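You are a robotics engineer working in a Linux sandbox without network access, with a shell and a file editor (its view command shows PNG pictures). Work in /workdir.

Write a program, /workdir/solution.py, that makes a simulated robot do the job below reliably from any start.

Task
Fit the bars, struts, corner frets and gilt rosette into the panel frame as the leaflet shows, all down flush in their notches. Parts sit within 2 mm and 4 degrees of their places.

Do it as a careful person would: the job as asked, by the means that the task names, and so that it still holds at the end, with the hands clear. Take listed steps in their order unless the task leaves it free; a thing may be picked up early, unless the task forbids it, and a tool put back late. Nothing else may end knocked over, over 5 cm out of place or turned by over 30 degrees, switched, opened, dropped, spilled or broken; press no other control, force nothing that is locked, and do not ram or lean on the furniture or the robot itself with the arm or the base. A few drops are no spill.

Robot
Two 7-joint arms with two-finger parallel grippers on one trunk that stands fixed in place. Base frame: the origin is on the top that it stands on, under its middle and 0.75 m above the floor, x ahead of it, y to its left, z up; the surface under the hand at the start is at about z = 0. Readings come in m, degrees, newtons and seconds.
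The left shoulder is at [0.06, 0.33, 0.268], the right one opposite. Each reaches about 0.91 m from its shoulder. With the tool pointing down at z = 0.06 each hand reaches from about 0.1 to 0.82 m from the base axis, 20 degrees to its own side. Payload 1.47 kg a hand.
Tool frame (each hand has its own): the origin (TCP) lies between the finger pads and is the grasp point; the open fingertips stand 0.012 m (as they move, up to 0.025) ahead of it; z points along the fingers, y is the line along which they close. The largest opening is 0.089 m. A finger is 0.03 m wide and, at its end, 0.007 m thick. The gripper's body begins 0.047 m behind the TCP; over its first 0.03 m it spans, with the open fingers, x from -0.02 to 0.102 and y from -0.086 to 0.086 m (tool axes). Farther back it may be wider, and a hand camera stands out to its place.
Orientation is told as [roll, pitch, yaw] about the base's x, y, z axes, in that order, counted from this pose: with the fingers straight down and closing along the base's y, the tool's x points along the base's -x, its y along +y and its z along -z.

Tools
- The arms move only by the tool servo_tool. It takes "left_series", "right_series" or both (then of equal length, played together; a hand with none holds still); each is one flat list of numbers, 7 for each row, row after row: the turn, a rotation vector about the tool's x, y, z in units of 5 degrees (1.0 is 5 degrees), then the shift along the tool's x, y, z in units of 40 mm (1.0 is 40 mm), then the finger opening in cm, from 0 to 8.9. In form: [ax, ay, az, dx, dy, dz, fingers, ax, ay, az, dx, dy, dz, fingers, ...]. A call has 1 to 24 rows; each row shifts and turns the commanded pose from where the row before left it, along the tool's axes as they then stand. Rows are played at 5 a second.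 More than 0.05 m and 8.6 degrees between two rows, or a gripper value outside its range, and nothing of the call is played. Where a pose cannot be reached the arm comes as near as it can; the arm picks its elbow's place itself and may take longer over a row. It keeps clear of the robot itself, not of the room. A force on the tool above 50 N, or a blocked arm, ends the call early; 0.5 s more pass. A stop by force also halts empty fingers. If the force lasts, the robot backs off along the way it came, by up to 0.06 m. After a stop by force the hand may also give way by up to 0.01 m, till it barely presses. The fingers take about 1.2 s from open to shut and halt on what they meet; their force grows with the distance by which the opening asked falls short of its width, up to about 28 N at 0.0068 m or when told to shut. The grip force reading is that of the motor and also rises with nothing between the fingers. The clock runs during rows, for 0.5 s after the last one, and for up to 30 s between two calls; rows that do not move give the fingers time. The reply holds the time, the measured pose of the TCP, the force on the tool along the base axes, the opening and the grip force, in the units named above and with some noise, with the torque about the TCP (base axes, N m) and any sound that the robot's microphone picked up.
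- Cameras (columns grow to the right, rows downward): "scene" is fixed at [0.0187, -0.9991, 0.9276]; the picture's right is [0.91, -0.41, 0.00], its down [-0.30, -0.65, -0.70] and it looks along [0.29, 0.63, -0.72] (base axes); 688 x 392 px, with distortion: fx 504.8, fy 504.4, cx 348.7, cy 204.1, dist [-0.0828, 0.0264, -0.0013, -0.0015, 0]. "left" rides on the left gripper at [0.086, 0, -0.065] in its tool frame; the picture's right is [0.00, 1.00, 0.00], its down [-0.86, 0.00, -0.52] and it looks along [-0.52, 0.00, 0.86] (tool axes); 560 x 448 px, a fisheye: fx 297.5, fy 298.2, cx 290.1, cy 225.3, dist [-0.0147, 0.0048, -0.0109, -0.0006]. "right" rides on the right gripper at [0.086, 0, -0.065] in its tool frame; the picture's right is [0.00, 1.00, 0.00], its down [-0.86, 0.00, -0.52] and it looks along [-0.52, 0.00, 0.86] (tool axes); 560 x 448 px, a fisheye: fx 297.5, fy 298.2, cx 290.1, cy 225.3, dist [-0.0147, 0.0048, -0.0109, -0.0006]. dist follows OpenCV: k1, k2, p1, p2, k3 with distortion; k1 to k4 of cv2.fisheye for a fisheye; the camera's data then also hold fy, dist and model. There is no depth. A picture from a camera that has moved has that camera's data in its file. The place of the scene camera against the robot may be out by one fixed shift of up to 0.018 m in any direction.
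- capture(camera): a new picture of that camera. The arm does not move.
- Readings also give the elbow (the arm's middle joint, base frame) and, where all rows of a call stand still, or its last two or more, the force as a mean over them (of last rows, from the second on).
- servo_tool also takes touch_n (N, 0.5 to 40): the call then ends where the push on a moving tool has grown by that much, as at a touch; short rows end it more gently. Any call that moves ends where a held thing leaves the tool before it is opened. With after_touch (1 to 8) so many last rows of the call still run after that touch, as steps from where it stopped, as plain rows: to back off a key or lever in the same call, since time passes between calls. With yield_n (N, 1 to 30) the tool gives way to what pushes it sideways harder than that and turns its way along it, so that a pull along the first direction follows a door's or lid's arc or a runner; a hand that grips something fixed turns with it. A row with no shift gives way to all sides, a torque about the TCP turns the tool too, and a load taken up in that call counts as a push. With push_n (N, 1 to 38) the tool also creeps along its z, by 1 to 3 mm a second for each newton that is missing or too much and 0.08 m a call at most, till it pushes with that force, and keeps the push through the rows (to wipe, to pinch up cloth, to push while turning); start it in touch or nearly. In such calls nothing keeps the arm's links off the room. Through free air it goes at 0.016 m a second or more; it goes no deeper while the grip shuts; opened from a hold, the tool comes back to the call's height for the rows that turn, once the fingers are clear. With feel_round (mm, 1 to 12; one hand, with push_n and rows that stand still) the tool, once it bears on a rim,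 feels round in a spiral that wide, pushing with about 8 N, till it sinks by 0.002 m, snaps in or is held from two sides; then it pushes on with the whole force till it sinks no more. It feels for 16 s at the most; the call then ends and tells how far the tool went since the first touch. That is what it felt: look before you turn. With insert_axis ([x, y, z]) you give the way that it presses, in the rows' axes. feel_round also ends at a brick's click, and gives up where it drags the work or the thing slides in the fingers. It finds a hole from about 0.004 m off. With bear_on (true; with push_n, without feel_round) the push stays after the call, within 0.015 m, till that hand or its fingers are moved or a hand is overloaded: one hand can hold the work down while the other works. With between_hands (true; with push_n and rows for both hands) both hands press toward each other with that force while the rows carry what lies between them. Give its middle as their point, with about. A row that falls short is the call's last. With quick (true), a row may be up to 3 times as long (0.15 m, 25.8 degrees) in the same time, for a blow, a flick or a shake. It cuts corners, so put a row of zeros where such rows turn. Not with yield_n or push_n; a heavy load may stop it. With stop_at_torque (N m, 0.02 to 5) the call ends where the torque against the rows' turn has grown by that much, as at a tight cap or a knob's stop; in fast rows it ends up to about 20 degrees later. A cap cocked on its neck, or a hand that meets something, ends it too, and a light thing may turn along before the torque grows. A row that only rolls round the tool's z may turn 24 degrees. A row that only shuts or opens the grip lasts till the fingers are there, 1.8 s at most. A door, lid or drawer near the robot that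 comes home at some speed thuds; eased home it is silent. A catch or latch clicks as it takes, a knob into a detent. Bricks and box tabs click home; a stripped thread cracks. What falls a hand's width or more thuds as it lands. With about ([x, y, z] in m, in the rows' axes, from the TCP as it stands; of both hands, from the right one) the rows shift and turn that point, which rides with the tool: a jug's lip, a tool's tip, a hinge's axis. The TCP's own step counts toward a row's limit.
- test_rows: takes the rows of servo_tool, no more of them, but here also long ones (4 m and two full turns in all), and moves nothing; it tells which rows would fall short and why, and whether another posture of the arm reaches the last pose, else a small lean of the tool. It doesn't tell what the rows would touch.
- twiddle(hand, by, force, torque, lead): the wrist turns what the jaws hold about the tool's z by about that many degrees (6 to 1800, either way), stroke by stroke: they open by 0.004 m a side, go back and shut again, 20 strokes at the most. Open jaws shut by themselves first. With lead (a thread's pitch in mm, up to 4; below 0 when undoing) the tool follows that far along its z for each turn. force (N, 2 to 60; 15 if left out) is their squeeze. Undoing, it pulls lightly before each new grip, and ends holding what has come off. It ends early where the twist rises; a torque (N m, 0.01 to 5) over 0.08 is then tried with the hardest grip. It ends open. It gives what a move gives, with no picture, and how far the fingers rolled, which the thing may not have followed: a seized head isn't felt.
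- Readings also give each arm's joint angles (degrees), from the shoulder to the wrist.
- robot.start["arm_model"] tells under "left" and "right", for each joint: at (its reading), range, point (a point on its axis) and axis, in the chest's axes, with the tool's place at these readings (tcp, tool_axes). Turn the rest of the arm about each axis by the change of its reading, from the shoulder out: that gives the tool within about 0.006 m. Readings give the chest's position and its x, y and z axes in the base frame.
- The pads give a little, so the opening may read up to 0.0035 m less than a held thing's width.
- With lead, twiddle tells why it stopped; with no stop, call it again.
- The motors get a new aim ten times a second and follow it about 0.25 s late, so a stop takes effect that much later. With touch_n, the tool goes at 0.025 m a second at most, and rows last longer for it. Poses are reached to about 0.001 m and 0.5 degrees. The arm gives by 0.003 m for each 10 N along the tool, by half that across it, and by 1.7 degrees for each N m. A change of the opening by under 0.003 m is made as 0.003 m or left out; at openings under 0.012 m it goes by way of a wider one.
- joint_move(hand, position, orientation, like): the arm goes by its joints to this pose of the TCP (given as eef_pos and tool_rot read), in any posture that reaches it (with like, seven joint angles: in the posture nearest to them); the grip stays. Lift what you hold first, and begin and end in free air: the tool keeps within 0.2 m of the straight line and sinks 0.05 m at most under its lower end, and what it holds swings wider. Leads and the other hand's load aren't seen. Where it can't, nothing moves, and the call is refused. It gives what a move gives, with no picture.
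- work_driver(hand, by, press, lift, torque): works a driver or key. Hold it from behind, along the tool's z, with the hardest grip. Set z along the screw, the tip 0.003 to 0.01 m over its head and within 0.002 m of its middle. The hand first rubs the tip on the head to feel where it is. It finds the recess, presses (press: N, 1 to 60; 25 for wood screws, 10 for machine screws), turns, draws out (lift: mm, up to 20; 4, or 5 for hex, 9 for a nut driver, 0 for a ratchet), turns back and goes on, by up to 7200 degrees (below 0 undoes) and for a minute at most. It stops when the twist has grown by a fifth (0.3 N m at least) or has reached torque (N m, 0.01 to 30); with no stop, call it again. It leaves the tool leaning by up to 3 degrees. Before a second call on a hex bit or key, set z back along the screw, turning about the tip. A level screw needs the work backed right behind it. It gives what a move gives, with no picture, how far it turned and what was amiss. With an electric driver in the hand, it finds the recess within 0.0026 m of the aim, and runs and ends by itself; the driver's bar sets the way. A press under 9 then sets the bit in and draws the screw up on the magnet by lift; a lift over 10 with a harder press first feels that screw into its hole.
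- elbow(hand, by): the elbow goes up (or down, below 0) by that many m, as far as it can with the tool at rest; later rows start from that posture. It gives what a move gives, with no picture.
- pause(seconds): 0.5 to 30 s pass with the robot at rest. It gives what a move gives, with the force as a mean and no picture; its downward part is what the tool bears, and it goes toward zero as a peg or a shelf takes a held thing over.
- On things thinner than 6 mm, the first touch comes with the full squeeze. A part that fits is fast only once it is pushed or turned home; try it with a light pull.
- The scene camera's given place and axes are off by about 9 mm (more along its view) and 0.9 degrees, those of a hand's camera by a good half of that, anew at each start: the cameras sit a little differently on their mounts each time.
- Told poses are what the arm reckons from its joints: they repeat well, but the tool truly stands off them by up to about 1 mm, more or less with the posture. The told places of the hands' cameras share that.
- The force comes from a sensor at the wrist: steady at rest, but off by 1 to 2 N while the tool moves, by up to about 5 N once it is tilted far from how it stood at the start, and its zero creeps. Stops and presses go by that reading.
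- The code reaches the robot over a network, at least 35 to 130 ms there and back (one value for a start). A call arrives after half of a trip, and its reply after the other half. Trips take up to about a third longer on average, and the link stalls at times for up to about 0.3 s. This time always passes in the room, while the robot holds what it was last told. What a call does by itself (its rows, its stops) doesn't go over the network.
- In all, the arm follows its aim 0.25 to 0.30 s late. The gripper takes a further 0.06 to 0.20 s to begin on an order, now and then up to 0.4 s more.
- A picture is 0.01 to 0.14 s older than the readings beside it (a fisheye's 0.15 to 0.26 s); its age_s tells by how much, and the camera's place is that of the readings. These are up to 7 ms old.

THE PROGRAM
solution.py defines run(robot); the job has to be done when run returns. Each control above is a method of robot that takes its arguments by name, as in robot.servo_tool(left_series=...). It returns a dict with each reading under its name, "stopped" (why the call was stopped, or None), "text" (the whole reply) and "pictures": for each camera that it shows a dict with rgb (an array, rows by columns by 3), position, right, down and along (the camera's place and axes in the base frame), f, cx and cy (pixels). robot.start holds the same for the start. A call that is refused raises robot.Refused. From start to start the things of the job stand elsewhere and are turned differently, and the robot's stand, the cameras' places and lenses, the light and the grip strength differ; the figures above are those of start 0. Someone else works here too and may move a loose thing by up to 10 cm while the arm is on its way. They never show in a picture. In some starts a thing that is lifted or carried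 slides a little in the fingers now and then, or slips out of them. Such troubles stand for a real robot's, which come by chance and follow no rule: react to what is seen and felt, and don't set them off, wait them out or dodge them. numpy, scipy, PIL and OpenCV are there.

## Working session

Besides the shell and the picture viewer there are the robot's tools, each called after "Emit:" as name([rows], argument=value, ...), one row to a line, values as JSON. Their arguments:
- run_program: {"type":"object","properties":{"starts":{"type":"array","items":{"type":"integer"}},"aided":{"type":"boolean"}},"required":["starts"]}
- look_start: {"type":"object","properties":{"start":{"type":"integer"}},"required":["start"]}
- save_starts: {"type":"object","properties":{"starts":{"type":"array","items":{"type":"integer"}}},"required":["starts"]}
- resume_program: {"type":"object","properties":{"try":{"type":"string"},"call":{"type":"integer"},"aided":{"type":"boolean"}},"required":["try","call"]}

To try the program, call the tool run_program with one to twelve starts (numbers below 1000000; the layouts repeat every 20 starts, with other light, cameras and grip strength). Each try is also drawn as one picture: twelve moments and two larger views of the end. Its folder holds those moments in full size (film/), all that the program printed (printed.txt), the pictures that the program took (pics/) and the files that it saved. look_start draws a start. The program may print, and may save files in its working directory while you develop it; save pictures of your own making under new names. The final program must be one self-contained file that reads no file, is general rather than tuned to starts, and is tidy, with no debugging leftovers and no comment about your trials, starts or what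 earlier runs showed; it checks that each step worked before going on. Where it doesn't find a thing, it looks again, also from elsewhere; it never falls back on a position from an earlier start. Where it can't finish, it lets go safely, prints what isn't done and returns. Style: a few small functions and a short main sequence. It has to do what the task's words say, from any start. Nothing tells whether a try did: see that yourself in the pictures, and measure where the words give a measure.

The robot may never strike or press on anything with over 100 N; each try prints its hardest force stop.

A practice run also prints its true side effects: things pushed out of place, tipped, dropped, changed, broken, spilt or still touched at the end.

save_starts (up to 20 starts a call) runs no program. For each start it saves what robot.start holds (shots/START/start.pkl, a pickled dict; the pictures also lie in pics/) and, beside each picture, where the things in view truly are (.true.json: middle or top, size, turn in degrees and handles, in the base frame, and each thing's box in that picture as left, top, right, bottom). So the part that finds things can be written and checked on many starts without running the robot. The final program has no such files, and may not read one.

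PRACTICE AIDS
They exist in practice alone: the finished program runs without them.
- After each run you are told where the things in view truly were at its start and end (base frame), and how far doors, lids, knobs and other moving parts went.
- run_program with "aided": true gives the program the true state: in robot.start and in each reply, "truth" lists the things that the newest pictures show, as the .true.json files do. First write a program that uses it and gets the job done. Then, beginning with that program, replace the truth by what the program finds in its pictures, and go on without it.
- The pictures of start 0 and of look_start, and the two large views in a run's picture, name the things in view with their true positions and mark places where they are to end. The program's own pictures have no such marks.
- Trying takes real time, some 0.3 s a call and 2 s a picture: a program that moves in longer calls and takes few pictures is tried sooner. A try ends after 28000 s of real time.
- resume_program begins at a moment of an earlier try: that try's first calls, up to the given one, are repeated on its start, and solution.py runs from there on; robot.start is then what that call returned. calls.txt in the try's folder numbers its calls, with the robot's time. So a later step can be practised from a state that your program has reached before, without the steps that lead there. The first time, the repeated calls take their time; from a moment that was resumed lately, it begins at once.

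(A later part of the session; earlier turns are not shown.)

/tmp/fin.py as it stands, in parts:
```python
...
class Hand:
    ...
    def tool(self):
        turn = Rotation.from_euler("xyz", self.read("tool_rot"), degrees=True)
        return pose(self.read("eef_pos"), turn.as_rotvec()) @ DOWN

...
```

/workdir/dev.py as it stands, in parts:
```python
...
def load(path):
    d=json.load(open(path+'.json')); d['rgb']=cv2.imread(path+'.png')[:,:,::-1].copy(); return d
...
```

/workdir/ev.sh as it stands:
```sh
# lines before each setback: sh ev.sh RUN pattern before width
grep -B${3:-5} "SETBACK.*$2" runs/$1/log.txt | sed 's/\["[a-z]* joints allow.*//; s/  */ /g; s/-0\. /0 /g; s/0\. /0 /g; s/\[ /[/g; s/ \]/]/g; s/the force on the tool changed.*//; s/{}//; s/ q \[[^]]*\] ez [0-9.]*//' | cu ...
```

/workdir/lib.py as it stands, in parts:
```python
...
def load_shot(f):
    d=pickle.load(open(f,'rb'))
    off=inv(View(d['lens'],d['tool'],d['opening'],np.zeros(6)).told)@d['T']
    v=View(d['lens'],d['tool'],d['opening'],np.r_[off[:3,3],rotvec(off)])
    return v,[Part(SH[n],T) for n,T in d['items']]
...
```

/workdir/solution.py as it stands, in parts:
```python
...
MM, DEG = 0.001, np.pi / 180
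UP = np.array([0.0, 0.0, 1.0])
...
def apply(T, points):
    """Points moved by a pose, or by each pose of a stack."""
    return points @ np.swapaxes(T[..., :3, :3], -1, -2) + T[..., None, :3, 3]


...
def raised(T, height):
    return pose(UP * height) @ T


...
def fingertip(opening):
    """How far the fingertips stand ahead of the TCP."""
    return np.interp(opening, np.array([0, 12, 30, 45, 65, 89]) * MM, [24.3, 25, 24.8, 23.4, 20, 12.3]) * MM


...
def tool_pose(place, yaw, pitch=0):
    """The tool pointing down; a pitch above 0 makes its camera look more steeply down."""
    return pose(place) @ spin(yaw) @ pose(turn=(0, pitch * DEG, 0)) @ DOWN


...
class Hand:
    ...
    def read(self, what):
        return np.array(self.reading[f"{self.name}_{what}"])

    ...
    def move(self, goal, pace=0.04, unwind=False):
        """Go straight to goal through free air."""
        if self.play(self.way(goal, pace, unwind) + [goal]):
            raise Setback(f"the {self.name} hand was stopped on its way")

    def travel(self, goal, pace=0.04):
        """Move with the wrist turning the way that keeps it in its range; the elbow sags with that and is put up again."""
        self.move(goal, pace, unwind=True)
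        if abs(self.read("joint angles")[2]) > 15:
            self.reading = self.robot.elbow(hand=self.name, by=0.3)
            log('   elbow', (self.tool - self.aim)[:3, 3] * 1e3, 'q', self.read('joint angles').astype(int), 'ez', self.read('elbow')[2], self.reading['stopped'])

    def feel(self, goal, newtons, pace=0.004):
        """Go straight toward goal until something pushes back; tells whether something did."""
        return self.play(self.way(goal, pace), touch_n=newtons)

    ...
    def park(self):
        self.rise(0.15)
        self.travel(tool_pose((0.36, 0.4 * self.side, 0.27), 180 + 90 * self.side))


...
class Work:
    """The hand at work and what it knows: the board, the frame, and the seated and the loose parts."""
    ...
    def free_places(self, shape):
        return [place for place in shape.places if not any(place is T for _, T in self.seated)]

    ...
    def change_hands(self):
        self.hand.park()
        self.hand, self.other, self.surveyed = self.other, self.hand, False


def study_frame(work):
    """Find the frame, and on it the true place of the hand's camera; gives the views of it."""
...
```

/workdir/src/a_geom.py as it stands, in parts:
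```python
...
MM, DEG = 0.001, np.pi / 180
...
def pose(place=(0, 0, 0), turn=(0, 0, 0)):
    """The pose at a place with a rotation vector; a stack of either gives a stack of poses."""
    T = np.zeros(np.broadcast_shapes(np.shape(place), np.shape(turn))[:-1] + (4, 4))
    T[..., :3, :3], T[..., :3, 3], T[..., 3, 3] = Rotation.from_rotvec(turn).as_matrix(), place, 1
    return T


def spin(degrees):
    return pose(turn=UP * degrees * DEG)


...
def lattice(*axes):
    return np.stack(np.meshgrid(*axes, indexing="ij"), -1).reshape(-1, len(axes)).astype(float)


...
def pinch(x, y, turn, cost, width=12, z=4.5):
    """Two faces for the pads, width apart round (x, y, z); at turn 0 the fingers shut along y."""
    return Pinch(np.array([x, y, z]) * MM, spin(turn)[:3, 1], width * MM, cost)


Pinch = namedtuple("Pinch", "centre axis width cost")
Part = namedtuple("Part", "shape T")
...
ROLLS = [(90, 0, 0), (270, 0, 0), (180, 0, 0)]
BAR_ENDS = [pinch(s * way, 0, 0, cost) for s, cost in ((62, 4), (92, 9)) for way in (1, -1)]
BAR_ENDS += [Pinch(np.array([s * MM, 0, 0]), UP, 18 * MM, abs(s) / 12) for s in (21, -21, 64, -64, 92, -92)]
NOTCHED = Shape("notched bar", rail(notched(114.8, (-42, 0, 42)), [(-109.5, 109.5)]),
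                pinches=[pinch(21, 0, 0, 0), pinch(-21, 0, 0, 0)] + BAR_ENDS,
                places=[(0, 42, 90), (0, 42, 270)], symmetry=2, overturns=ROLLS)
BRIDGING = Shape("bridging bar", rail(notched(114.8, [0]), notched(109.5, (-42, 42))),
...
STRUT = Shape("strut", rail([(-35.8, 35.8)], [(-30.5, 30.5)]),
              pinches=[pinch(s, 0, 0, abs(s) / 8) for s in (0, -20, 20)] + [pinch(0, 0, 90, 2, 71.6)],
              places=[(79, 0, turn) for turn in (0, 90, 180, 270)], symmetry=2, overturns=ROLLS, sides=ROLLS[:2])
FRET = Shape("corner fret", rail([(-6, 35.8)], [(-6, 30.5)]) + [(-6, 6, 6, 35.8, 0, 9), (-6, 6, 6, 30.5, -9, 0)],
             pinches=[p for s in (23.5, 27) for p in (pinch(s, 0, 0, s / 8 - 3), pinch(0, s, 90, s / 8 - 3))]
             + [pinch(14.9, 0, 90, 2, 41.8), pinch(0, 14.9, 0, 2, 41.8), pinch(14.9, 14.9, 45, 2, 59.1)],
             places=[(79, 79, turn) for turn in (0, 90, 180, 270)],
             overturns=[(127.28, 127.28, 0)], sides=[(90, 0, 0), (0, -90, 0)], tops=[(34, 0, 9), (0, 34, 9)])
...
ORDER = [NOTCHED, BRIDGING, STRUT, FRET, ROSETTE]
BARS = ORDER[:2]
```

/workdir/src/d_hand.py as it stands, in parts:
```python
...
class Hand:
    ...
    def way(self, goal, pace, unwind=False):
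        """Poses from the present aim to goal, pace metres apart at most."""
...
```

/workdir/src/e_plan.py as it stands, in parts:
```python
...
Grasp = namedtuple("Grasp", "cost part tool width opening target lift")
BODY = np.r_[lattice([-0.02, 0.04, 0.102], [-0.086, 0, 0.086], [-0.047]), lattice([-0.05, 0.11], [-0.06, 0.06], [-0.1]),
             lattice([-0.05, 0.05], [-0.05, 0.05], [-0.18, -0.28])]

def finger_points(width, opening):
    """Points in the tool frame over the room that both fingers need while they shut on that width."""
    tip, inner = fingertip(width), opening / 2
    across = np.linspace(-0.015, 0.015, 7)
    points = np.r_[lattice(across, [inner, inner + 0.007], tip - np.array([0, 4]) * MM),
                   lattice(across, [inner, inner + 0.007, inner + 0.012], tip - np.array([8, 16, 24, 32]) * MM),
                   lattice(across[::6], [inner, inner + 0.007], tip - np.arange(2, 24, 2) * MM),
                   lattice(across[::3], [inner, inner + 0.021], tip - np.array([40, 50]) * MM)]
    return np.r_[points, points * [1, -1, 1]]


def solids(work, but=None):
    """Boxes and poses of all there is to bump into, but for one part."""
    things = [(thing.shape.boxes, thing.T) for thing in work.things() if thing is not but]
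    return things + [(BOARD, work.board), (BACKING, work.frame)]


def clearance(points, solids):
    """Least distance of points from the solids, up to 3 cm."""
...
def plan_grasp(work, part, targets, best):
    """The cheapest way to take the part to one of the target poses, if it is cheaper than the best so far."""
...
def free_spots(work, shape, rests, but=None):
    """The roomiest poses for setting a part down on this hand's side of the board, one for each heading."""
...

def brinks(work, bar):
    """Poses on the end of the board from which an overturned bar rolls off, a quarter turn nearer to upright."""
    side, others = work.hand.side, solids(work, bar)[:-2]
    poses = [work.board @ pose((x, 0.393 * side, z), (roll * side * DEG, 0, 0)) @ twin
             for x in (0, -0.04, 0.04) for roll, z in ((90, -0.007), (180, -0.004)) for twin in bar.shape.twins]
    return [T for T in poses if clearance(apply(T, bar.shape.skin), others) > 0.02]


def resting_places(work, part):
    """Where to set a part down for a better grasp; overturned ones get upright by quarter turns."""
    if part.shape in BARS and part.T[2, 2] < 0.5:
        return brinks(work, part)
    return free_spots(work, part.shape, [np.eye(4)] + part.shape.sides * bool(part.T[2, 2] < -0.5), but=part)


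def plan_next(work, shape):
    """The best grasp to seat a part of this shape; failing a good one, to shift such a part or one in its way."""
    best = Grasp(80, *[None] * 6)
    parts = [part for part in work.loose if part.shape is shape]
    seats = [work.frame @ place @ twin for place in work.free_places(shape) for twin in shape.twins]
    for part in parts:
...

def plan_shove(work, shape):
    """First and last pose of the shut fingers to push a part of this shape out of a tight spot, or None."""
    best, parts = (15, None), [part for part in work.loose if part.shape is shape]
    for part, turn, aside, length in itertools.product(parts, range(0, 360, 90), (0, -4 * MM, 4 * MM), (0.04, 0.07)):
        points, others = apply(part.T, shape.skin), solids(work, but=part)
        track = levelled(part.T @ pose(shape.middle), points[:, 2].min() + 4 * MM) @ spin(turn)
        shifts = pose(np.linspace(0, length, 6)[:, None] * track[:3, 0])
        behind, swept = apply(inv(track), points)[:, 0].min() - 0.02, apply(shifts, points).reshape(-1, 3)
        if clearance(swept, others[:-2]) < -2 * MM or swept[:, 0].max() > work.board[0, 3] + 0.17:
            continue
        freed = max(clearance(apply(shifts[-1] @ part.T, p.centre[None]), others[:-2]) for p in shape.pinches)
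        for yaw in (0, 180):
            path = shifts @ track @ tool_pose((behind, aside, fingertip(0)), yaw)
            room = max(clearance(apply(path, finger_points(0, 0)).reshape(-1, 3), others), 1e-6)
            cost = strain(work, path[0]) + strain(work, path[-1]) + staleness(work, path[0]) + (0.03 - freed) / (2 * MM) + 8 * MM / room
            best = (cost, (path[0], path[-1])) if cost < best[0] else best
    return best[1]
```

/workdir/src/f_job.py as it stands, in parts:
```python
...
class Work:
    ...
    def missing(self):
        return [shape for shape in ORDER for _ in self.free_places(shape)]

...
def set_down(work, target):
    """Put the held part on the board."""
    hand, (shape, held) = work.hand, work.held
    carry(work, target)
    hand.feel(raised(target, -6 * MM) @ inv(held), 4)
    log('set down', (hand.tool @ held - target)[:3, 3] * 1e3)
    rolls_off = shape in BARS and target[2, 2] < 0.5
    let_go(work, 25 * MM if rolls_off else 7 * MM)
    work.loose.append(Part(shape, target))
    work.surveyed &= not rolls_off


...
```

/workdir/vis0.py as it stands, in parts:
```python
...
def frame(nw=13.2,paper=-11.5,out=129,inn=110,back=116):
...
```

```bash
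cd /workdir && awk '/shot 196 pick/{n=1} n' runs/025_start16/log.txt | grep -E "found strut|=====|SETBACK" | sed 's/  */ /g' | cut -c1-170 | head -12; for s in 4 9 15 16; do echo "## $s"; grep -E "=====|SETBACK" runs/025_start$s/log.txt | grep -A2 -E "DROP (strut|corner|rosette)|met some|missed|not go" | grep -v "staged\|^--" | sed 's/  */ /g; s/===== //; s/width.*tips/tips/' | cut -c1-150; done; ls runs/025_start16 | grep -E "^s(19[6-9]|20[0-4])"
```

```text
SETBACK the fingers missed the strut 1428.2
 found strut [ 479.87 -169.5 34.12] [ 0.34 -0.94 0.07] 0.702
SETBACK the right hand finds no strut to take 1074.1
SETBACK the left hand finds no strut to take 1504.0
 found strut [ 479.69 -169.31 33.9 ] [ 0.34 -0.94 0.06] 0.726
SETBACK the right hand finds no strut to take 1584.5
SETBACK the left hand finds no strut to take 1666.3
 found strut [ 479.65 -169.4 33.8 ] [-0.34 0.94 0.07] 0.716
SETBACK the right hand finds no strut to take 1751.0
 found strut [ 480.66 -168.87 33.77] [ 0.35 -0.94 0.04] 0.646
SETBACK the left hand finds no strut to take 1827.2
 found strut [ 479.52 -169.52 33.71] [ 0.34 -0.94 0.07] 0.734
## 4
SETBACK the bridging bar does not go in 657.6
bridging bar seat cost 1.875 tips [15. -0. -5.] [ 0. -0. -1.] at [385.71 193.61 21. ] [-0. -0. 1.] t 719.8
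SETBACK the bridging bar is not where it was 728.8
DROP strut 0.5 [ 8.87 -118.11 39.15] [-0.02 -0.02 -4.63]
strut seat cost 0.215 tips [-0.01 0. -5. ] [-0. 0. -1.] at [ 398.06 -146.13 42.65] [ 0. -0.01 1. ] t 984.3
DROP strut 0.65 [ 39.63 -157.58 39.15] [ 0.02 -0.02 -71.33]
strut seat cost 2.805 tips [-1.55 -0. -4.87] [-0.16 -0. -0.99] at [ 425.45 -184.53 31.28] [ 0.36 -0.1 0.93] t 1099.0
DROP strut 0.28 [ 104.67 -241.15 39.13] [ -0.07 0.04 -50.73]
strut seat cost 0.569 tips [-0. 0. -5.] [-0. 0. -1.] at [ 492.02 -268.55 21. ] [0. 0. 1.] t 1217.8
DROP corner fret 0.29 [ -1.2 -157.48 38.91] [ 0.19 -0.03 -54.56]
corner fret seat cost 6.185 tips [23.5 0. 4.5] [ 0. 0. -1.] at [ 377.35 -190.54 21. ] [-0. -0. 1.] t 1376.7
DROP corner fret 0.21 [ -24.8 -270.55 38.97] [ 0.14 -0.03 18.95]
corner fret seat cost 5.985 tips [ 0. 23.5 4.5] [-0. 0. -1.] at [ 344.97 -304.56 21. ] [-0. -0. 1.] t 1495.6
## 9
DROP strut 0.37 [ 94.34 -144.02 39.02] [ 0.03 -0.08 -1.47]
strut seat cost 0.669 tips [-0. -0. -5.] [-0. -0. -1.] at [ 492.11 -205.46 21. ] [0. 0. 1.] t 1088.3
## 15
SETBACK the fingers met something 187.4
notched bar seat cost 0.533 tips [-21. 0. -5.] [-0. 0. -1.] at [280.43 183.59 21. ] [ 0. -0. 1.] t 236.4
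DROP notched bar 0.72 [ 9.35 51.8 29.92] [ 0.01 0.02 116.95]
DROP corner fret 0.89 [-69.6 39.8 38.98] [-0.01 -0.03 86.89]
corner fret seat cost 6.602 tips [23.5 0. 4.5] [-0. 0. -1.] at [ 203.27 -163.53 21. ] [0. 0. 1.] t 942.0
DROP corner fret 0.45 [ -17.37 -140.64 46.58] [ 14.63 17.48 -88. ]
corner fret seat cost 6.828 tips [23.5 0. 4.5] [ 0. 0. -1.] at [ 311.72 -117.13 21. ] [-0. -0. 1.] t 1106.3
SETBACK the fingers missed the corner fret 1187.3
SETBACK the right hand finds no corner fret to take 687.3
corner fret SHIFT cost 10.5 tips [ 2.16 14.9 -1.63] [ 0.33 -0. -0.94] at [265.33 78.99 44.94] [-0.7 0.02 0.71] t 1305.9
DROP corner fret 0.33 [-12.97 182.71 29.84] [ 0.08 -0.22 -166.98]
corner fret seat cost 6.406 tips [ 0. 23.5 4.5] [ 0. 0. -1.] at [317.13 218.08 21. ] [-0. -0. 1.] t 1430.7
## 16
SETBACK the fingers met something 444.4
bridging bar SHIFT cost 34.596 tips [98.99 4.02 -0. ] [-0. 1. -0.] at [387.77 76.06 17.43] [ 0. -1. -0.] t 500.1
SETBACK the fingers met something 543.8
bridging bar SHIFT cost 36.977 tips [-92. -2. 0.] [ 0. -1. 0.] at [387.92 75.96 17.35] [-0. 1. -0.02] t 600.4
SETBACK the fingers met something 644.7
bridging bar SHIFT cost 39.968 tips [-99.26 -0.51 0. ] [-0.21 -0.98 0. ] at [387.94 75.89 17.46] [-0. 1. -0.03] t 700.5
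SETBACK the fingers met something 744.8
bridging bar SHIFT cost 41.223 tips [-104.5 -2.02 -0. ] [ 0. -1. -0.] at [387.94 75.92 17.3 ] [-0. 1. -0.03] t 802.2
bridging bar seat cost 21.193 tips [-15. 0. 4.5] [-0. 0. -1.] at [427.3 329.15 9. ] [ 0. -0. 1.] t 916.5
DROP strut 0.4 [ 93.86 -104.47 39.12] [ -0.09 -0.01 -178.8 ]
strut seat cost 2.438 tips [ 7. 0. -5.] [ 0. 0. -1.] at [ 492.47 -305.47 21. ] [-0. -0. 1.] t 1204.6
DROP strut 0.21 [ 86.46 -185.55 53.64] [-0.13 -0.06 25.47]
strut seat cost 1.142 tips [-0. -0. -5.] [-0. -0. -1.] at [ 474.18 -260.32 21. ] [0. 0. 1.] t 1325.5
SETBACK the fingers missed the strut 1428.2
SETBACK the right hand finds no strut to take 1074.1
SETBACK the left hand finds no strut to take 1504.0
s196_pick.pkl
s197_frame.pkl
s198_frame.pkl
s199_frame.pkl
s200_frame.pkl
s201_frame.pkl
s202_frame.pkl
s203_survey.pkl
s204_survey.pkl
```

```bash
cd /workdir && grep -B6 "SETBACK the fingers met" runs/025_start16/log.txt | grep -E "^pick|touch_n|=====|shot" | sed 's/  */ /g; s/the force on the tool changed.*//' | cut -c1-220; grep "found bridging" runs/025_start16/log.txt | tail -8; grep -B5 -A1 "SETBACK the fingers met" runs/025_start15/log.txt | grep -E "^pick|touch_n|=====|shot" | sed 's/  */ /g; s/the force on the tool changed.*//' | cut -c1-220
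```

```text
pick bridging bar moved [-0.41 -0.15 2.4 ] [-0.19 0.24 -0.05] 0.766 160 [(0.58, 40), (0.83, 120)]
 shot 64 pick
 play 8 {'touch_n': 5} [480. 78. 51.5] err [ 0.46 -0.3 11.37] [ 0.03 -0.05 0.02] F [-0.2 0. 0.7] [ 0.01 -0.02 -0.01] 0.0227 444.4 q [ 5 21 26 123 -15 38 -137] ez 0.523 stopped in row 7 (left hand): 
pick bridging bar moved [ 0.19 -0.04 1.66] [0.03 0.33 0.01] 0.738 153 [(0.48, 39), (0.82, 114)]
 shot 77 pick
 play 8 {'touch_n': 5} [486.6 77.5 51.6] err [-0.44 -1.07 11.89] [-0. 0.07 -0.35] F [-0.1 -0.1 0.7] [ 0.03 0.01 -0.02] 0.023 543.8 q [ 7 22 23 121 -13 38 -138] ez 0.521 stopped in row 7 (left hand): 
pick bridging bar moved [-0.04 0.49 1.96] [0.5 0.22 0.01] 0.738 161 [(0.52, 41), (0.81, 120)]
 shot 90 pick
 play 8 {'touch_n': 5} [479.9 78.6 51.3] err [-0.03 -0.5 9.21] [-0.14 0.09 0.29] F [-0.3 0.4 0.9] [-0.02 0.04 -0.02] 0.0227 644.7 q [ -8 25 39 123 -23 39 -130] ez 0.516 stopped in row 8 (left hand): 
pick bridging bar moved [-0.86 -0.25 2.21] [-0.2 0.21 -0.15] 0.725 149 [(0.46, 38), (0.81, 111)]
 shot 103 pick
 play 8 {'touch_n': 5} [479.8 78.9 50.7] err [-1.39 0.07 7.44] [ 0.1 -0.12 -0.33] F [0. 0. 0.2] [ 0.01 0.03 -0.01] 0.0227 744.8 q [ 11 16 18 133 -26 21 -125] ez 0.534 stopped in row 8 (left hand): 
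   found bridging bar [387.88  76.19  16.96] [ 0. -1.  0.] 0.743
   found bridging bar [407.69 260.29  21.  ] [0. 0. 1.] 0.657
   found bridging bar [387.77  76.06  17.43] [ 0. -1. -0.] 0.736
   found bridging bar [387.92  75.96  17.35] [-0.    1.   -0.02] 0.724
   found bridging bar [387.94  75.89  17.46] [-0.    1.   -0.03] 0.763
   found bridging bar [387.94  75.92  17.3 ] [-0.    1.   -0.03] 0.734
   found bridging bar [427.3  329.15   9.  ] [ 0. -0.  1.] 0.723
   found bridging bar [396.84  -8.48  43.28] [0.   0.03 1.  ] 0.663
pick notched bar moved [ 0.71 -0.43 -0. ] [ 0. 0. -0.12] 0.759 231 [(0.68, 32), (0.77, 199)]
 shot 30 pick
 play 8 {'touch_n': 5} [369.1 209.3 47.2] err [0.25 0.35 6.2 ] [-0.2 0. -0.14] F [-0.5 0.8 0.5] [-0.06 -0.04 -0.01] 0.0242 187.4 q [ 16 -4 4 157 1 26 20] ez 0.564 stopped in row 8 (left hand): 
```

```bash
cd /workdir && cat > exp10.txt <<'EOF'


def run(robot):
    work = Work(robot)
    work.change_hands()
    study_frame(work)
    hand = work.hand
    for opening in (0.023, 0.0):
        hand.opening = opening
        for d in (6, 8, 9, 10, 11, 12, 13, 14, 15, 16, 18, 21):
            goal = work.frame @ tool_pose((0, 0.1282 + opening / 2 + d * MM, -0.010 + fingertip(opening)), 180)
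            hand.travel(raised(goal, 0.025))
            hit = hand.feel(goal, 2.5)
            tip = apply(inv(work.frame) @ hand.tool, UP[None] * fingertip(opening))[0]
            print(opening, d, hit, 'tip below rim', round(9 - tip[2] * 1e3, 1), 'wall to inner face', round((tip[1] - 0.1282 - float(hand.read('finger_gap')) / 2) * 1e3, 1))
            hand.move(raised(hand.aim, 0.025 - (hand.aim - goal)[2, 3]))
    hand.park()
EOF
cat good_024.py exp10.txt > solution.py
```

```text
(no output)
```

Emit:
run_program(starts=[5], aided=true)

```text
start 5: the program ran to its end; ended at 134 s after 91 calls; force stops 1, the hardest at 50 N; side effects: none; picture: runs/026_start5/film.png
truly, at the start (base frame, m): notched bar middle [0.398, 0.209, 0.021], turned 0.0 degrees; notched bar middle [0.398, 0.309, 0.021], turned 1.0 degrees; bridging bar middle [0.388, 0.259, 0.021], turned -1.0 degrees; bridging bar middle [0.408, 0.359, 0.021], turned 0.0 degrees; short strut middle [0.493, -0.156, 0.021], turned 2.0 degrees; short strut middle [0.465, -0.282, 0.021], turned -7.0 degrees; short strut middle [0.493, -0.256, 0.021], turned 2.0 degrees; short strut middle [0.46, -0.342, 0.021], turned -103.0 degrees; corner fret middle [0.312, -0.149, 0.021], turned 57.0 degrees; corner fret middle [0.388, -0.246, 0.021], turned 180.0 degrees; corner fret middle [0.37, -0.344, 0.021], turned -160.0 degrees; corner fret middle [0.238, -0.223, 0.021], turned -127.0 degrees; gilt rosette middle [0.256, -0.332, 0.028], turned 165.0 degrees; panel frame middle [0.388, 0.024, 0.023], turned -90.0 degrees; green work board middle [0.388, 0.024, 0.006], turned -90.0 degrees; lattice panel leaflet middle [0.672, -0.005, 0.133], turned -90.0 degrees
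truly, at the end (base frame, m): notched bar middle [0.398, 0.209, 0.021], turned 0.0 degrees; notched bar middle [0.398, 0.309, 0.021], turned 1.0 degrees; bridging bar middle [0.388, 0.259, 0.021], turned -1.0 degrees; bridging bar middle [0.408, 0.359, 0.021], turned 0.0 degrees; short strut middle [0.493, -0.156, 0.021], turned 2.0 degrees; short strut middle [0.465, -0.282, 0.021], turned -7.0 degrees; short strut middle [0.493, -0.256, 0.021], turned 2.0 degrees; short strut middle [0.46, -0.342, 0.021], turned -103.0 degrees; corner fret middle [0.312, -0.149, 0.021], turned 57.0 degrees; corner fret middle [0.388, -0.246, 0.021], turned 180.0 degrees; corner fret middle [0.37, -0.344, 0.021], turned -160.0 degrees; corner fret middle [0.238, -0.223, 0.021], turned -127.0 degrees; gilt rosette middle [0.256, -0.332, 0.028], turned 165.0 degrees; paper cup middle [0.29, -0.52, 0.075], turned -105.0 degrees; sip flap middle [0.388, -0.538, 0.018], turned to 0.0 degrees (shut 0.0, open 184.0); cup lid middle [0.415, -0.545, 0.009], turned -105.0 degrees
truly, parts that move: sip flap turns from 0 (shut) to 184 (open) degrees: 0 at the start, 0 to 0 on the way, 0 at the end
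0.023 6 True tip below rim -0.2 wall to inner face 5.6
0.023 8 True tip below rim 0.8 wall to inner face 7.7
0.023 9 True tip below rim 7.7 wall to inner face 9.0
0.023 10 True tip below rim 7.6 wall to inner face 9.3
0.023 11 True tip below rim 7.8 wall to inner face 11.2
0.023 12 True tip below rim 7.6 wall to inner face 11.7
0.023 13 True tip below rim 7.8 wall to inner face 12.3
0.023 14 True tip below rim 7.6 wall to inner face 13.4
0.023 15 True tip below rim 11.6 wall to inner face 15.0
0.023 16 True tip below rim 11.4 wall to inner face 15.5
0.023 18 True tip below rim 11.8 wall to inner face 18.1
0.023 21 True tip below rim 6.4 wall to inner face 19.8
0.0 6 True tip below rim 0.4 wall to inner face 6.1
0.0 8 True tip below rim 8.0 wall to inner face 8.0
0.0 9 True tip below rim 7.9 wall to inner face 8.4
0.0 10 True tip below rim 7.8 wall to inner face 10.5
0.0 11 True tip below rim 7.9 wall to inner face 10.1
0.0 12 True tip below rim 7.7 wall to inner face 12.9
0.0 13 True tip below rim 7.9 wall to inner face 12.3
0.0 14 False tip below rim 19.2 wall to inner face 14.1
0.0 15 False tip below rim 19.2 wall to inner face 14.7
0.0 16 False tip below rim 19.5 wall to inner face 16.4
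0.0 18 False tip below rim 19.6 wall to inner face 18.5
0.0 21 False tip below rim 20.0 wall to inner face 21.1
```

```bash
cd /workdir && cp good_024.py solution.py; grep -B2 -A1 "50 N\|exceed\|above" runs/026_start5/log.txt | sed 's/  */ /g' | cut -c1-250 | head; python3 - <<'EOF'
def sub(f,a,b):
    s=open(f).read(); assert s.count(a)==1,(f,a,s.count(a)); open(f,'w').write(s.replace(a,b))
sub('src/d_hand.py' if 'def finger_points' in open('src/d_hand.py').read() else 'src/e_plan.py','''lattice(across, [inner, inner + 0.007], tip - np.array([0, 4]) * MM),
                   lattice(across, [inner, inner + 0.007, inner + 0.012], tip - np.array([8, 16, 24, 32]) * MM),''','''lattice(across, [inner, inner + 0.0075], tip - np.array([0, 4]) * MM),
                   lattice(across, [inner, inner + 0.007, inner + 0.0137], tip - np.array([7.7, 16, 24, 32]) * MM),''')
sub('src/a_geom.py','''BAR_ENDS += [Pinch(np.array([s * MM, 0, 0]), UP, 18 * MM, abs(s) / 12) for s in (21, -21, 64, -64, 92, -92)]
''','''BAR_ENDS += [face_pinch(s, 0, abs(s) / 12) for s in (21, -21, 64, -64, 92, -92)]
''')
sub('src/a_geom.py','''Pinch = namedtuple(''','''def face_pinch(x, y, cost):
    """The top and the bottom face round (x, y), for a part that lies on its side."""
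    return Pinch(np.array([x, y, 0]) * MM, UP, 18 * MM, cost)


Pinch = namedtuple(''')
sub('src/a_geom.py','''for s in (0, -20, 20)] + [pinch(0, 0, 90, 2, 71.6)],''','''for s in (0, -20, 20)] + [pinch(0, 0, 90, 2, 71.6)]
              + [face_pinch(s, 0, 1 + abs(s) / 8) for s in (0, -20, 20)],''')
sub('src/a_geom.py','''pinch(14.9, 14.9, 45, 2, 59.1)],''','''pinch(14.9, 14.9, 45, 2, 59.1)]
             + [face_pinch(x, y, 1) for x, y in ((0, 0), (20, 0), (0, 20))],''')
s=open('src/e_plan.py').read()
i,j=s.index('def resting_places'),s.index('def plan_shove')
s=s[:i]+'''def plan_shift(work, part, best):
    """The cheapest way to set a part down upright or, failing that, nearer to it by quarter turns."""
    shape = part.shape
    best = plan_grasp(work, part, free_spots(work, shape, [np.eye(4)], but=part), best)
    for rests in (shape.sides, shape.overturns[-1:]):
        if best.cost >= NO_GRASP.cost - 10 and part.T[2, 2] < 0.9:
            best = plan_grasp(work, part, brinks(work, part) if shape in BARS else free_spots(work, shape, rests, but=part), best)
    return best


def plan_next(work, shape):
    """The best grasp to seat a part of this shape; failing a good one, to shift such a part or one in its way."""
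    best, parts = NO_GRASP, [part for part in work.loose if part.shape is shape]
    seats = [work.frame @ place @ twin for place in work.free_places(shape) for twin in shape.twins]
    for part in parts:
        best = plan_grasp(work, part, seats, best)
    to_seat, best = best, best._replace(cost=best.cost - 10)
    near = [other for other in work.loose if other.shape is not shape
            and clearance(apply(other.T, other.shape.skin), [(shape.boxes, part.T) for part in parts]) < 0.015]
    for group in (parts, near):
        for part in group if best.part is to_seat.part and best.cost > 0 else ():
            best = plan_shift(work, part, best)
    return (to_seat, True) if best.target is to_seat.target else (best, False)


'''+s[j:]
s=s.replace('''BODY = np.r_''','''NO_GRASP = Grasp(80, *[None] * 6)
BODY = np.r_''')
open('src/e_plan.py','w').write(s)
EOF
grep -n "def finger_points" src/*; ls v/loose*.pkl | wc -l; time OMP_NUM_THREADS=1 C=12 python3 t13.py 0,2,3,7,8,12,14,18,19 2>&1 | cut -c1-200
```

```text
 play 2 {} [387.7 179.1 64.8] err [-0.4 0.4 -0.08] [ 0. -0. 0.] F [ 0. -0.2 -0.3] [0.03 0. 0. ] 0.0236 72.2 q [ 18 -2 6 151 0 31 24] ez 0.563 ["left joints allow a turn about the tool's z of: [200.0, -150.0]"]
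 play 2 {} [387.9 179.1 64.7] err [-0.04 -0.42 -0.18] [-0.2 0.3 0.42] F [ 0. 0.1 -0.4] [-0.02 0. 0. ] 0.0236 73.2 q [ 18 -2 5 150 1 31 24] ez 0.563 ["left joints allow a turn about the tool's z of: [200.0, -150.0]"]
 play 7 {'touch_n': 2.5} [387.5 179.4 47.5] err [-0.44 -0.12 7.62] [-0.2 0.3 0.42] F [-0.1 0.4 -0.5] [-0.05 0. 0. ] 0.0236 75.0 q [ 18 0 5 151 0 28 24] ez 0.56 stopped in row 7 (left hand): the force on the tool passed its limit at 50 N (the readings
 play 2 {} [387.5 179.7 64.9] err [0. 0.3 0.02] [-0. 0. -0.] F [ 0.1 -0.1 -0.4] [ 0.03 0.02 -0.01] 0.0236 76.0 q [ 18 -2 6 150 1 31 24] ez 0.563 ["left joints allow a turn about the tool's z of: [200.0, -150.0]", 'stops so far: 1, the hardest at 50 N
 play 2 {} [388.1 181.7 64.7] err [ 0.16 0.18 -0.18] [ 0.3 0.2 -0.08] F [-0.1 0. -0.4] [ 0. -0.02 0. ] 0.0236 77.0 q [ 18 -2 6 150 0 31 24] ez 0.563 ["left joints allow a turn about the tool's z of: [200.0, -150.0]", 'stops so far: 1, the hardest at 
 play 7 {'touch_n': 2.5} [387.8 181.7 47.1] err [-0.14 0.18 7.22] [ 0.4 0.2 -0.08] F [-0.5 0.1 0.6] [-0.02 -0.03 0.01] 0.0236 78.9 q [ 18 0 6 151 0 28 25] ez 0.56 stopped in row 7 (left hand): the force on the tool changed by as much as was asked; th
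 play 2 {} [387.9 181.8 64.3] err [ 0.1 0.1 -0.58] [-0.1 -0.1 0. ] F [-0.2 0.2 -0.4] [-0.02 -0.03 0. ] 0.0236 79.9 q [ 18 -2 6 150 0 31 24] ez 0.563 ["left joints allow a turn about the tool's z of: [200.0, -150.0]", 'stops so far: 1, the hardest at 
 play 2 {} [387.4 184.3 64.8] err [-0.54 -0.22 -0.08] [-0.3 -0.2 -0.08] F [ 0. 0.1 -0.4] [-0.01 0. 0. ] 0.0236 80.8 q [ 18 -3 5 151 1 31 23] ez 0.563 ["left joints allow a turn about the tool's z of: [200.0, -150.0]", 'stops so far: 1, the hardest at
 play 7 {'touch_n': 2.5} [388.3 183.7 52.5] err [ 0.36 -0.82 12.62] [-0.3 -0.2 -0.08] F [ 0.2 -0.1 -0.8] [0. 0.03 0. ] 0.0236 82.6 q [ 18 0 5 151 0 28 23] ez 0.562 stopped in row 6 (left hand): the force on the tool changed by as much as was asked; t
 play 2 {} [387.5 185.1 65.1] err [-0.8 1.4 0.22] [-0. -0. -0.] F [ 0. 0.1 -0.4] [-0.02 0. 0. ] 0.0236 83.5 q [ 18 -3 5 151 1 31 23] ez 0.563 ["left joints allow a turn about the tool's z of: [200.0, -150.0]", 'stops so far: 1, the hardest at 50 N']
src/e_plan.py:11:def finger_points(width, opening):
18
0 corner fret seat 14.6 w 12 tips [13.98  0.    6.16] z [-0.42 -0.   -0.91] open 24 lift 3 lean 25 tilt 0 at [-135.5  -212.92   -4.62] 4.9
0 corner fret seat 34.0 w 12 tips [30.5  0.   6.5] z [ 0.53  0.   -0.85] open 24 lift 1 lean 27 tilt 41 at [ 167.19 -275.35   -2.9 ] 2.4
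3 corner fret seat 18.4 w 12 tips [-0.   13.08  6.68] z [-0.   -0.59 -0.81] open 24 lift 4 lean 12 tilt 24 at [  23.59 -412.07  -17.08] 4.0
3 corner fret seat 30.2 w 12 tips [13.67  0.    9.08] z [-0.72  0.   -0.69] open 24 lift 5 lean 25 tilt 21 at [ 190.77 -351.52  -15.88] 3.3
7 notched bar seat 15.2 w 12 tips [62.   0.   2.5] z [-0.  0. -1.] open 17 lift 0 lean 0 tilt 0 at [ 37.39 314.77  -4.1 ] 3.6
7 corner fret SHIFT 12.4 w 59 tips [13.12 13.12 -1.5 ] z [-0.27 -0.27 -0.92] open 71 lift 0 lean 0 tilt 23 at [ -77.22 -413.08  -13.47] 3.3
12 corner fret seat 12.2 w 12 tips [-0.   11.32  5.34] z [-0.   -0.65 -0.76] open 24 lift 4 lean 5 tilt 41 at [-183.54 -117.79  -16.55] 4.6
12 corner fret SHIFT 5.7 w 12 tips [-0.   22.15 -1.86] z [-0.   -0.21 -0.98] open 24 lift 0 lean 12 tilt 0 at [ -95.84 -381.38   -4.69] 2.7
14 corner fret SHIFT 5.3 w 12 tips [20.46 -0.   -1.25] z [-0.47 -0.   -0.88] open 24 lift 0 lean 0 tilt 28 at [ -12.48 -411.19  -14.56] 3.3
18 bridging bar seat 18.1 w 12 tips [-15.    0.    0.5] z [ 0.  0. -1.] open 24 lift 0 lean 0 tilt 0 at [-30.69 412.84 -16.19] 1.3
19 strut SHIFT 14.9 w 72 tips [ 0.   13.58  0.74] z [-0.    0.21 -0.98] open 84 lift 0 lean 12 tilt 0 at [ 136.89 -112.82   -4.73] 4.9
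19 strut SHIFT 18.6 w 72 tips [ -0.  -12.5  -2. ] z [ 0.  0. -1.] open 84 lift 0 lean 0 tilt 0 at [ 133.57 -111.6    -4.51] 10.5
19 corner fret SHIFT 3.6 w 12 tips [-0.   22.15 -1.86] z [-0.   -0.21 -0.98] open 24 lift 0 lean 12 tilt 0 at [-168.54 -333.58   -4.52] 8.7
19 corner fret SHIFT 56.8 w 59 tips [19.63 19.63  9.01] z [ 0.63  0.63 -0.44] open 71 lift 0 lean 0 tilt 64 at [  84.24 -399.21    1.37] 10.1
real	5m9.419s
user	5m7.053s
sys	0m0.643s
```

```bash
cd /workdir && python3 - <<'EOF'
s=open('src/e_plan.py').read()
i,j=s.index('def plan_shift'),s.index('def plan_next')
s=s[:i]+'''def resting_places(work, part):
    """Groups of poses to set a part down in: upright or, failing that, nearer to upright by quarter turns."""
    shape, tipped = part.shape, part.T[2, 2] < 0.9
    yield free_spots(work, shape, [np.eye(4)], but=part)
    if tipped and shape in BARS:
        yield brinks(work, part)
    elif tipped:
        yield free_spots(work, shape, shape.sides, but=part)
        yield free_spots(work, shape, shape.overturns[-1:], but=part)


'''+s[j:]
s=s.replace('''            best = plan_shift(work, part, best)
''','''            for spots in resting_places(work, part):
                best = plan_grasp(work, part, spots, best)
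                if best.part:
                    break
''').replace('NO_GRASP = Grasp(80, *[None] * 6)\n','').replace('best, parts = NO_GRASP,','best, parts = Grasp(80, *[None] * 6),')
open('src/e_plan.py','w').write(s)
EOF
cat > t25.py <<'EOF'
# plans for the last survey of a run
from lib import *
class R: pass
run=sys.argv[1]; r=R(); r.start=pickle.load(open('shots/5/start.pkl','rb'))
fs=sorted(glob.glob(f'runs/{run}/s*_survey.pkl'))
for f in fs[-1:]+fs[-7:-6]:
    v,items=load_shot(f)
    n=int(f.split('/s')[-1][:3]); v0,it0=load_shot(sorted(g for g in glob.glob(f'runs/{run}/s*_frame.pkl') if int(g.split('/s')[-1][:3])<n)[-1])
    w=Work(r)
    if v.tool[1,3]>it0[0].T[1,3]: w.hand,w.other=w.other,w.hand
    w.frame=w.board=it0[0].T
    w.seated=[(p.shape,min(p.shape.places,key=lambda T:norm((w.frame@T-p.T)[:3,3]))) for p in it0[1:]]
    w.loose=list(items); t=time.time()
    g,ts=plan_next(w,w.missing()[0])
    print(w.hand.name,w.missing()[0].name,round(g.cost,1),ts,g.part and (g.width,g.opening,(g.tool@pose(UP*fingertip(g.width)))[:3,3]*1e3,g.target[2,:3]),round(time.time()-t))
    if g.part and not ts:
        w.loose=[p for p in w.loose if p is not g.part]+[Part(g.part.shape,g.target)]
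        g,ts=plan_next(w,w.missing()[0]); print('   then',round(g.cost,1),ts,g.part and (g.width,g.target[2,:3]))
EOF
for s in 5 16 17; do OMP_NUM_THREADS=1 python3 t25.py 025_start$s; done
```

```text
left strut 80 True None 0
right strut 8.2 False (0.018000000000000002, 0.030000000000000002, array([19.63,  1.96,  0.  ]), array([ 0., -1., -0.])) 16
   then 37.6 False (0.0716, array([0., 0., 1.]))
right strut 11.1 False (0.018000000000000002, 0.030000000000000002, array([19.31,  1.88, -0.  ]), array([ 0., -1., -0.])) 19
   then 2.5 False (0.018000000000000002, array([ 0., -1., -0.]))
left strut 11.6 False (0.018000000000000002, 0.030000000000000002, array([20.,  0.,  0.]), array([ 0., -1., -0.])) 12
   then 48.0 False (0.0716, array([0., 0., 1.]))
left strut 9.0 False (0.018000000000000002, 0.030000000000000002, array([19.29,  1.87,  0.  ]), array([ 0., -1., -0.])) 16
   then 66.7 False (0.0716, array([0., 0., 1.]))
right strut 9.2 False (0.018000000000000002, 0.030000000000000002, array([19.29,  1.87,  0.  ]), array([ 0., -1., -0.])) 21
   then 66.7 False (0.0716, array([0., 0., 1.]))
```

```bash
cd /workdir && python3 - <<'EOF'
def sub(f,a,b):
    s=open(f).read(); assert s.count(a)==1,(f,a,s.count(a)); open(f,'w').write(s.replace(a,b))
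sub('src/e_plan.py','''        yield free_spots(work, shape, shape.sides, but=part)
        yield free_spots(work, shape, shape.overturns[-1:], but=part)
''','''        sideways = free_spots(work, shape, shape.sides, but=part)
        yield [T for T in sideways if T[1, 2] * work.hand.side < -0.8]
        yield sideways + free_spots(work, shape, shape.overturns[-1:], but=part)
''')
sub('src/e_plan.py','''    """Groups of poses to set a part down in: upright or, failing that, nearer to upright by quarter turns."""
''','''    """Groups of poses to set a part down in: upright or, failing that, nearer to upright by quarter turns.

    A part on its side is easiest to right with its top toward the frame, where the hand has room to lean.
    """
''')
EOF
cat > t26.py <<'EOF'
# chains of regrasps for overturned small parts at random places
from lib import *
class R: pass
r=R(); r.start=pickle.load(open('shots/5/start.pkl','rb'))
rng=np.random.default_rng(int(sys.argv[1]))
for k in range(int(sys.argv[2])):
    w=Work(r); side=rng.choice([1,-1,-1])
    if side==1: w.hand,w.other=w.other,w.hand
    w.frame=w.board=pose((rng.choice([0.338,0.388]),rng.choice([-0.126,-0.076,-0.026,0.024]),0.025))
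    shape=[STRUT,FRET][k%2]; rest=(shape.sides+shape.overturns[-1:])[rng.integers(3)]
    T=w.board@pose((rng.uniform(-0.13,0.13),side*rng.uniform(0.18,0.35),-0.004))@spin(rng.uniform(0,360))@rest
    w.loose=[Part(shape,T)]; out=[]
    for step in range(5):
        g,ts=plan_next(w,shape)
        out.append(f"{g.cost:.0f}" + ('' if g.part is None else ' seat' if ts else f" ->{g.target[2,2]:.0f}"))
        if g.part is None or ts: break
        w.loose=[Part(shape,g.target)]
    print(w.hand.name,shape.name,w.board[:2,3],(inv(w.board)@T)[:2,3],T[:3,2],out,flush=True)
EOF
(OMP_NUM_THREADS=1 timeout 550 python3 t26.py 1 14 > /tmp/a1 &  OMP_NUM_THREADS=1 timeout 550 python3 t26.py 2 14 > /tmp/a2; wait); cat /tmp/a1 /tmp/a2
```

```text
right strut [0.39 0.02] [-0.09 -0.34] [ 0.  0. -1.] ['0 ->-1', '0 ->-1', '0 ->-1', '0 ->-1', '0 ->-1']
right corner fret [ 0.34 -0.08] [-0.02 -0.27] [-0.  0. -1.] ['24 ->0', '27 seat']
right strut [0.39 0.02] [-0.04 -0.31] [-0.94 -0.33 -0.  ] ['3 ->-0', '36 ->1', '0 seat']
left corner fret [0.34 0.02] [-0.03  0.21] [1.   0.08 0.  ] ['27 seat']
left strut [ 0.39 -0.13] [-0.    0.35] [-0.24 -0.97  0.  ] ['36 ->1', '0 seat']
left corner fret [ 0.39 -0.08] [-0.06  0.21] [-0.98  0.19  0.  ] ['30 seat']
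right strut [ 0.39 -0.08] [ 0.03 -0.31] [-0.65  0.76  0.  ] ['36 ->1', '0 seat']
right corner fret [ 0.39 -0.08] [ 0.01 -0.26] [ 0.38 -0.92  0.  ] ['27 seat']
right strut [0.39 0.02] [ 0.02 -0.22] [-0. -0. -1.] ['0 ->-1', '0 ->-1', '0 ->-1', '0 ->-1', '0 ->-1']
right corner fret [ 0.39 -0.03] [ 0.07 -0.21] [-0.42  0.91  0.  ] ['26 seat']
left strut [0.39 0.02] [-0.08  0.32] [ 0. -0. -1.] ['0 ->-1', '0 ->-1', '0 ->-1', '0 ->-1', '0 ->-1']
right corner fret [ 0.34 -0.13] [ 0.09 -0.33] [ 0. -0. -1.] ['51 ->0', '27 seat']
right strut [0.34 0.02] [ 0.04 -0.3 ] [-0.86 -0.51  0.  ] ['3 ->0', '36 ->1', '0 seat']
right corner fret [ 0.34 -0.08] [ 0.04 -0.32] [-0.23 -0.97  0.  ] ['36 seat']
right strut [ 0.34 -0.13] [ 0.08 -0.2 ] [-0.59  0.81  0.  ] ['39 ->1', '0 seat']
right corner fret [0.39 0.02] [-0.12 -0.23] [-0.84  0.55  0.  ] ['26 seat']
left strut [ 0.39 -0.08] [-0.02  0.29] [0.47 0.88 0.  ] ['66 ->1', '0 seat']
left corner fret [0.39 0.02] [0.05 0.25] [-0. -0. -1.] ['45 ->0', '27 seat']
left strut [ 0.34 -0.03] [0.1  0.31] [-0.91 -0.42 -0.  ] ['37 ->1', '0 seat']
right corner fret [ 0.39 -0.13] [ 0.05 -0.2 ] [-0.79 -0.61  0.  ] ['27 seat']
right strut [ 0.34 -0.08] [ 0.05 -0.32] [-0.  0. -1.] ['0 ->-1', '0 ->-1', '0 ->-1', '0 ->-1', '0 ->-1']
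right corner fret [ 0.34 -0.03] [ 0.02 -0.33] [ 0.93 -0.38  0.  ] ['29 seat']
right strut [ 0.39 -0.08] [ 0.09 -0.26] [ 0.94 -0.35 -0.  ] ['3 ->-0', '41 ->1', '0 seat']
right corner fret [0.34 0.02] [-0.07 -0.2 ] [-0.97 -0.24  0.  ] ['62 ->1', '7 seat']
right strut [ 0.39 -0.03] [ 0.1  -0.32] [-0.66 -0.75 -0.  ] ['69 ->1', '0 seat']
right corner fret [0.39 0.02] [ 0.07 -0.25] [-0.33 -0.94  0.  ] ['27 seat']
right strut [ 0.34 -0.08] [ 0.03 -0.2 ] [ 0.12 -0.99  0.  ] ['43 ->1', '0 seat']
right corner fret [ 0.39 -0.08] [-0.01 -0.26] [-0.69  0.73  0.  ] ['27 seat']
```

```bash
cd /workdir && python3 - <<'EOF'
def sub(f,a,b):
    s=open(f).read(); assert s.count(a)==1,(f,a,s.count(a)); open(f,'w').write(s.replace(a,b))
sub('src/e_plan.py','''        yield sideways + free_spots(work, shape, shape.overturns[-1:], but=part)
''','''        yield sideways
        yield free_spots(work, shape, shape.overturns[-1:], but=part)
''')
EOF
sed -i 's/shape=\[STRUT,FRET\]\[k%2\]; rest=(shape.sides+shape.overturns\[-1:\])\[rng.integers(3)\]/shape=STRUT; rest=shape.overturns[-1]/' t26.py
(OMP_NUM_THREADS=1 timeout 550 python3 t26.py 1 5 > /tmp/a1 &  OMP_NUM_THREADS=1 timeout 550 python3 t26.py 2 5 > /tmp/a2; wait); cat /tmp/a1 /tmp/a2
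```

```text
right strut [0.39 0.02] [-0.09 -0.34] [ 0.  0. -1.] ['0 ->-1', '0 ->-1', '0 ->-1', '0 ->-1', '0 ->-1']
right strut [ 0.39 -0.08] [ 0.09 -0.25] [-0.  0. -1.] ['1 ->-1', '0 ->-1', '0 ->-1', '0 ->-1', '0 ->-1']
left strut [0.34 0.02] [0.01 0.24] [-0. -0. -1.] ['0 ->-1', '0 ->-1', '0 ->-1', '0 ->-1', '0 ->-1']
right strut [ 0.34 -0.08] [-0.01 -0.2 ] [ 0.  0. -1.] ['0 ->-1', '0 ->-1', '0 ->-1', '0 ->-1', '0 ->-1']
right strut [ 0.34 -0.03] [ 0.07 -0.23] [ 0.  0. -1.] ['0 ->-1', '0 ->-1', '0 ->-1', '0 ->-1', '0 ->-1']
right strut [ 0.34 -0.13] [ 0.08 -0.2 ] [-0.  0. -1.] ['1 ->-1', '0 ->-1', '0 ->-1', '0 ->-1', '0 ->-1']
left strut [ 0.39 -0.03] [-0.08  0.19] [ 0.  0. -1.] ['0 ->-1', '0 ->-1', '0 ->-1', '0 ->-1', '0 ->-1']
left strut [ 0.39 -0.08] [-0.09  0.25] [-0.  0. -1.] ['0 ->-1', '0 ->-1', '0 ->-1', '0 ->-1', '0 ->-1']
right strut [ 0.39 -0.08] [ 0.03 -0.34] [-0.  0. -1.] ['0 ->-1', '0 ->-1', '0 ->-1', '0 ->-1', '0 ->-1']
right strut [ 0.34 -0.13] [-0.04 -0.27] [-0. -0. -1.] ['0 ->-1', '0 ->-1', '0 ->-1', '0 ->-1', '0 ->-1']
```

```bash
cd /workdir && python3 - <<'EOF'
def sub(f,a,b):
    s=open(f).read(); assert s.count(a)==1,(f,a,s.count(a)); open(f,'w').write(s.replace(a,b))
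s=open('src/e_plan.py').read()
i,j=s.index('def brinks'),s.index('def plan_next')
s=s[:i]+'''def brinks(work, stick):
    """Poses on the end of the board from which an overturned bar or strut rolls off, a quarter turn nearer to upright."""
    side, others = work.hand.side, solids(work, stick)[:-2]
    offsets = (0, -0.04, 0.04) + (0.08, -0.08, 0.12) * (stick.shape is STRUT)
    poses = [work.board @ pose((x, 0.393 * side, z), (roll * side * DEG, 0, 0)) @ twin
             for x in offsets for roll, z in ((90, -0.007), (180, -0.004)) for twin in stick.shape.twins]
    return [T for T in poses if clearance(apply(T, stick.shape.skin), others) > 0.02]


def resting_places(work, part):
    """Groups of poses to set a part down in: upright or, failing that, nearer to upright by quarter turns."""
    shape, tipped = part.shape, part.T[2, 2] < 0.9
    yield free_spots(work, shape, [np.eye(4)], but=part)
    if tipped and shape in STICKS:
        yield brinks(work, part)
    elif tipped:
        yield free_spots(work, shape, shape.sides, but=part)
        yield free_spots(work, shape, shape.overturns[-1:], but=part)


'''+s[j:]
open('src/e_plan.py','w').write(s)
sub('src/a_geom.py','BARS = ORDER[:2]','BARS, STICKS = ORDER[:2], ORDER[:3]')
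sub('src/a_geom.py',', overturns=ROLLS, sides=ROLLS[:2])',', overturns=ROLLS)')
sub('src/f_job.py','rolls_off = shape in BARS and','rolls_off = shape in STICKS and')
EOF
sed -i 's/shape=STRUT; rest=shape.overturns\[-1\]/shape=STRUT; rest=[pose(UP*-0.003,(1.5708,0,0)),shape.overturns[-1]][k%2]/; s/w.loose=\[Part(shape,g.target)\]/w.loose=[Part(shape,g.target if g.target[2,2]>0.5 else pose((g.target[0,3],g.target[1,3]+0.009*side,0.006+0.003*(g.target[2,2]>-0.5)),(-1.5708*side,0,0))@pose(turn=rotvec(g.target)))]/' t26.py
(OMP_NUM_THREADS=1 timeout 550 python3 t26.py 1 6 > /tmp/a1 &  OMP_NUM_THREADS=1 timeout 550 python3 t26.py 2 6 > /tmp/a2; wait); cat /tmp/a1 /tmp/a2;  for s in 5 16 17; do OMP_NUM_THREADS=1 python3 t25.py 025_start$s; done
```

```text
right strut [0.39 0.02] [-0.09 -0.34] [ 0.93  0.38 -0.  ] ['57 ->1', '0 seat']
right strut [ 0.39 -0.08] [ 0.09 -0.25] [-0.  0. -1.] ['7 ->-1', '20 ->0', '9 ->1', '0 seat']
left strut [0.34 0.02] [0.01 0.24] [-0.97 -0.24 -0.  ] ['9 ->0', '9 ->1', '0 seat']
right strut [ 0.34 -0.08] [-0.01 -0.2 ] [ 0.  0. -1.] ['7 ->-1', '20 ->0', '9 ->1', '0 seat']
right strut [ 0.34 -0.03] [ 0.07 -0.23] [ 0.09  1.   -0.  ] ['37 ->1', '0 seat']
left strut [0.34 0.02] [0.12 0.3 ] [-0.  0. -1.] ['10 ->-1', '20 ->0', '9 ->1', '0 seat']
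right strut [ 0.34 -0.13] [ 0.08 -0.2 ] [-0.59  0.81 -0.  ] ['39 ->1', '0 seat']
left strut [ 0.39 -0.03] [-0.08  0.19] [ 0.  0. -1.] ['6 ->-1', '20 ->0', '9 ->1', '0 seat']
left strut [ 0.39 -0.08] [-0.09  0.25] [-0.87  0.49 -0.  ] ['9 ->0', '9 ->1', '0 seat']
right strut [ 0.39 -0.08] [ 0.03 -0.34] [-0.  0. -1.] ['7 ->-1', '20 ->0', '19 seat']
right strut [ 0.34 -0.13] [-0.04 -0.27] [-0.63 -0.78 -0.  ] ['54 ->1', '0 seat']
left strut [0.39 0.02] [-0.05  0.34] [ 0.  0. -1.] ['6 ->-1', '20 ->0', '9 ->1', '0 seat']
left strut 80 True None 0
right strut 14.4 False (0.018000000000000002, 0.030000000000000002, array([19.63,  1.96,  0.  ]), array([ 0., -1.,  0.])) 19
   then 36.1 False (0.0716, array([0., 0., 1.]))
right strut 18.3 False (0.018000000000000002, 0.030000000000000002, array([12.74, -0.53, -0.  ]), array([ 0., -1.,  0.])) 20
   then 36.0 False (0.0716, array([0., 0., 1.]))
left strut 26.2 False (0.018000000000000002, 0.030000000000000002, array([20.,  0.,  0.]), array([ 0., -1.,  0.])) 13
   then 38.2 False (0.0716, array([0., 0., 1.]))
left strut 17.0 False (0.018000000000000002, 0.030000000000000002, array([19.29,  1.87,  0.  ]), array([ 0., -1.,  0.])) 16
   then 36.2 False (0.0716, array([0., 0., 1.]))
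right strut 15.3 False (0.018000000000000002, 0.030000000000000002, array([19.29,  1.87,  0.  ]), array([ 0., -1.,  0.])) 19
   then 36.0 False (0.0716, array([0., 0., 1.]))
```

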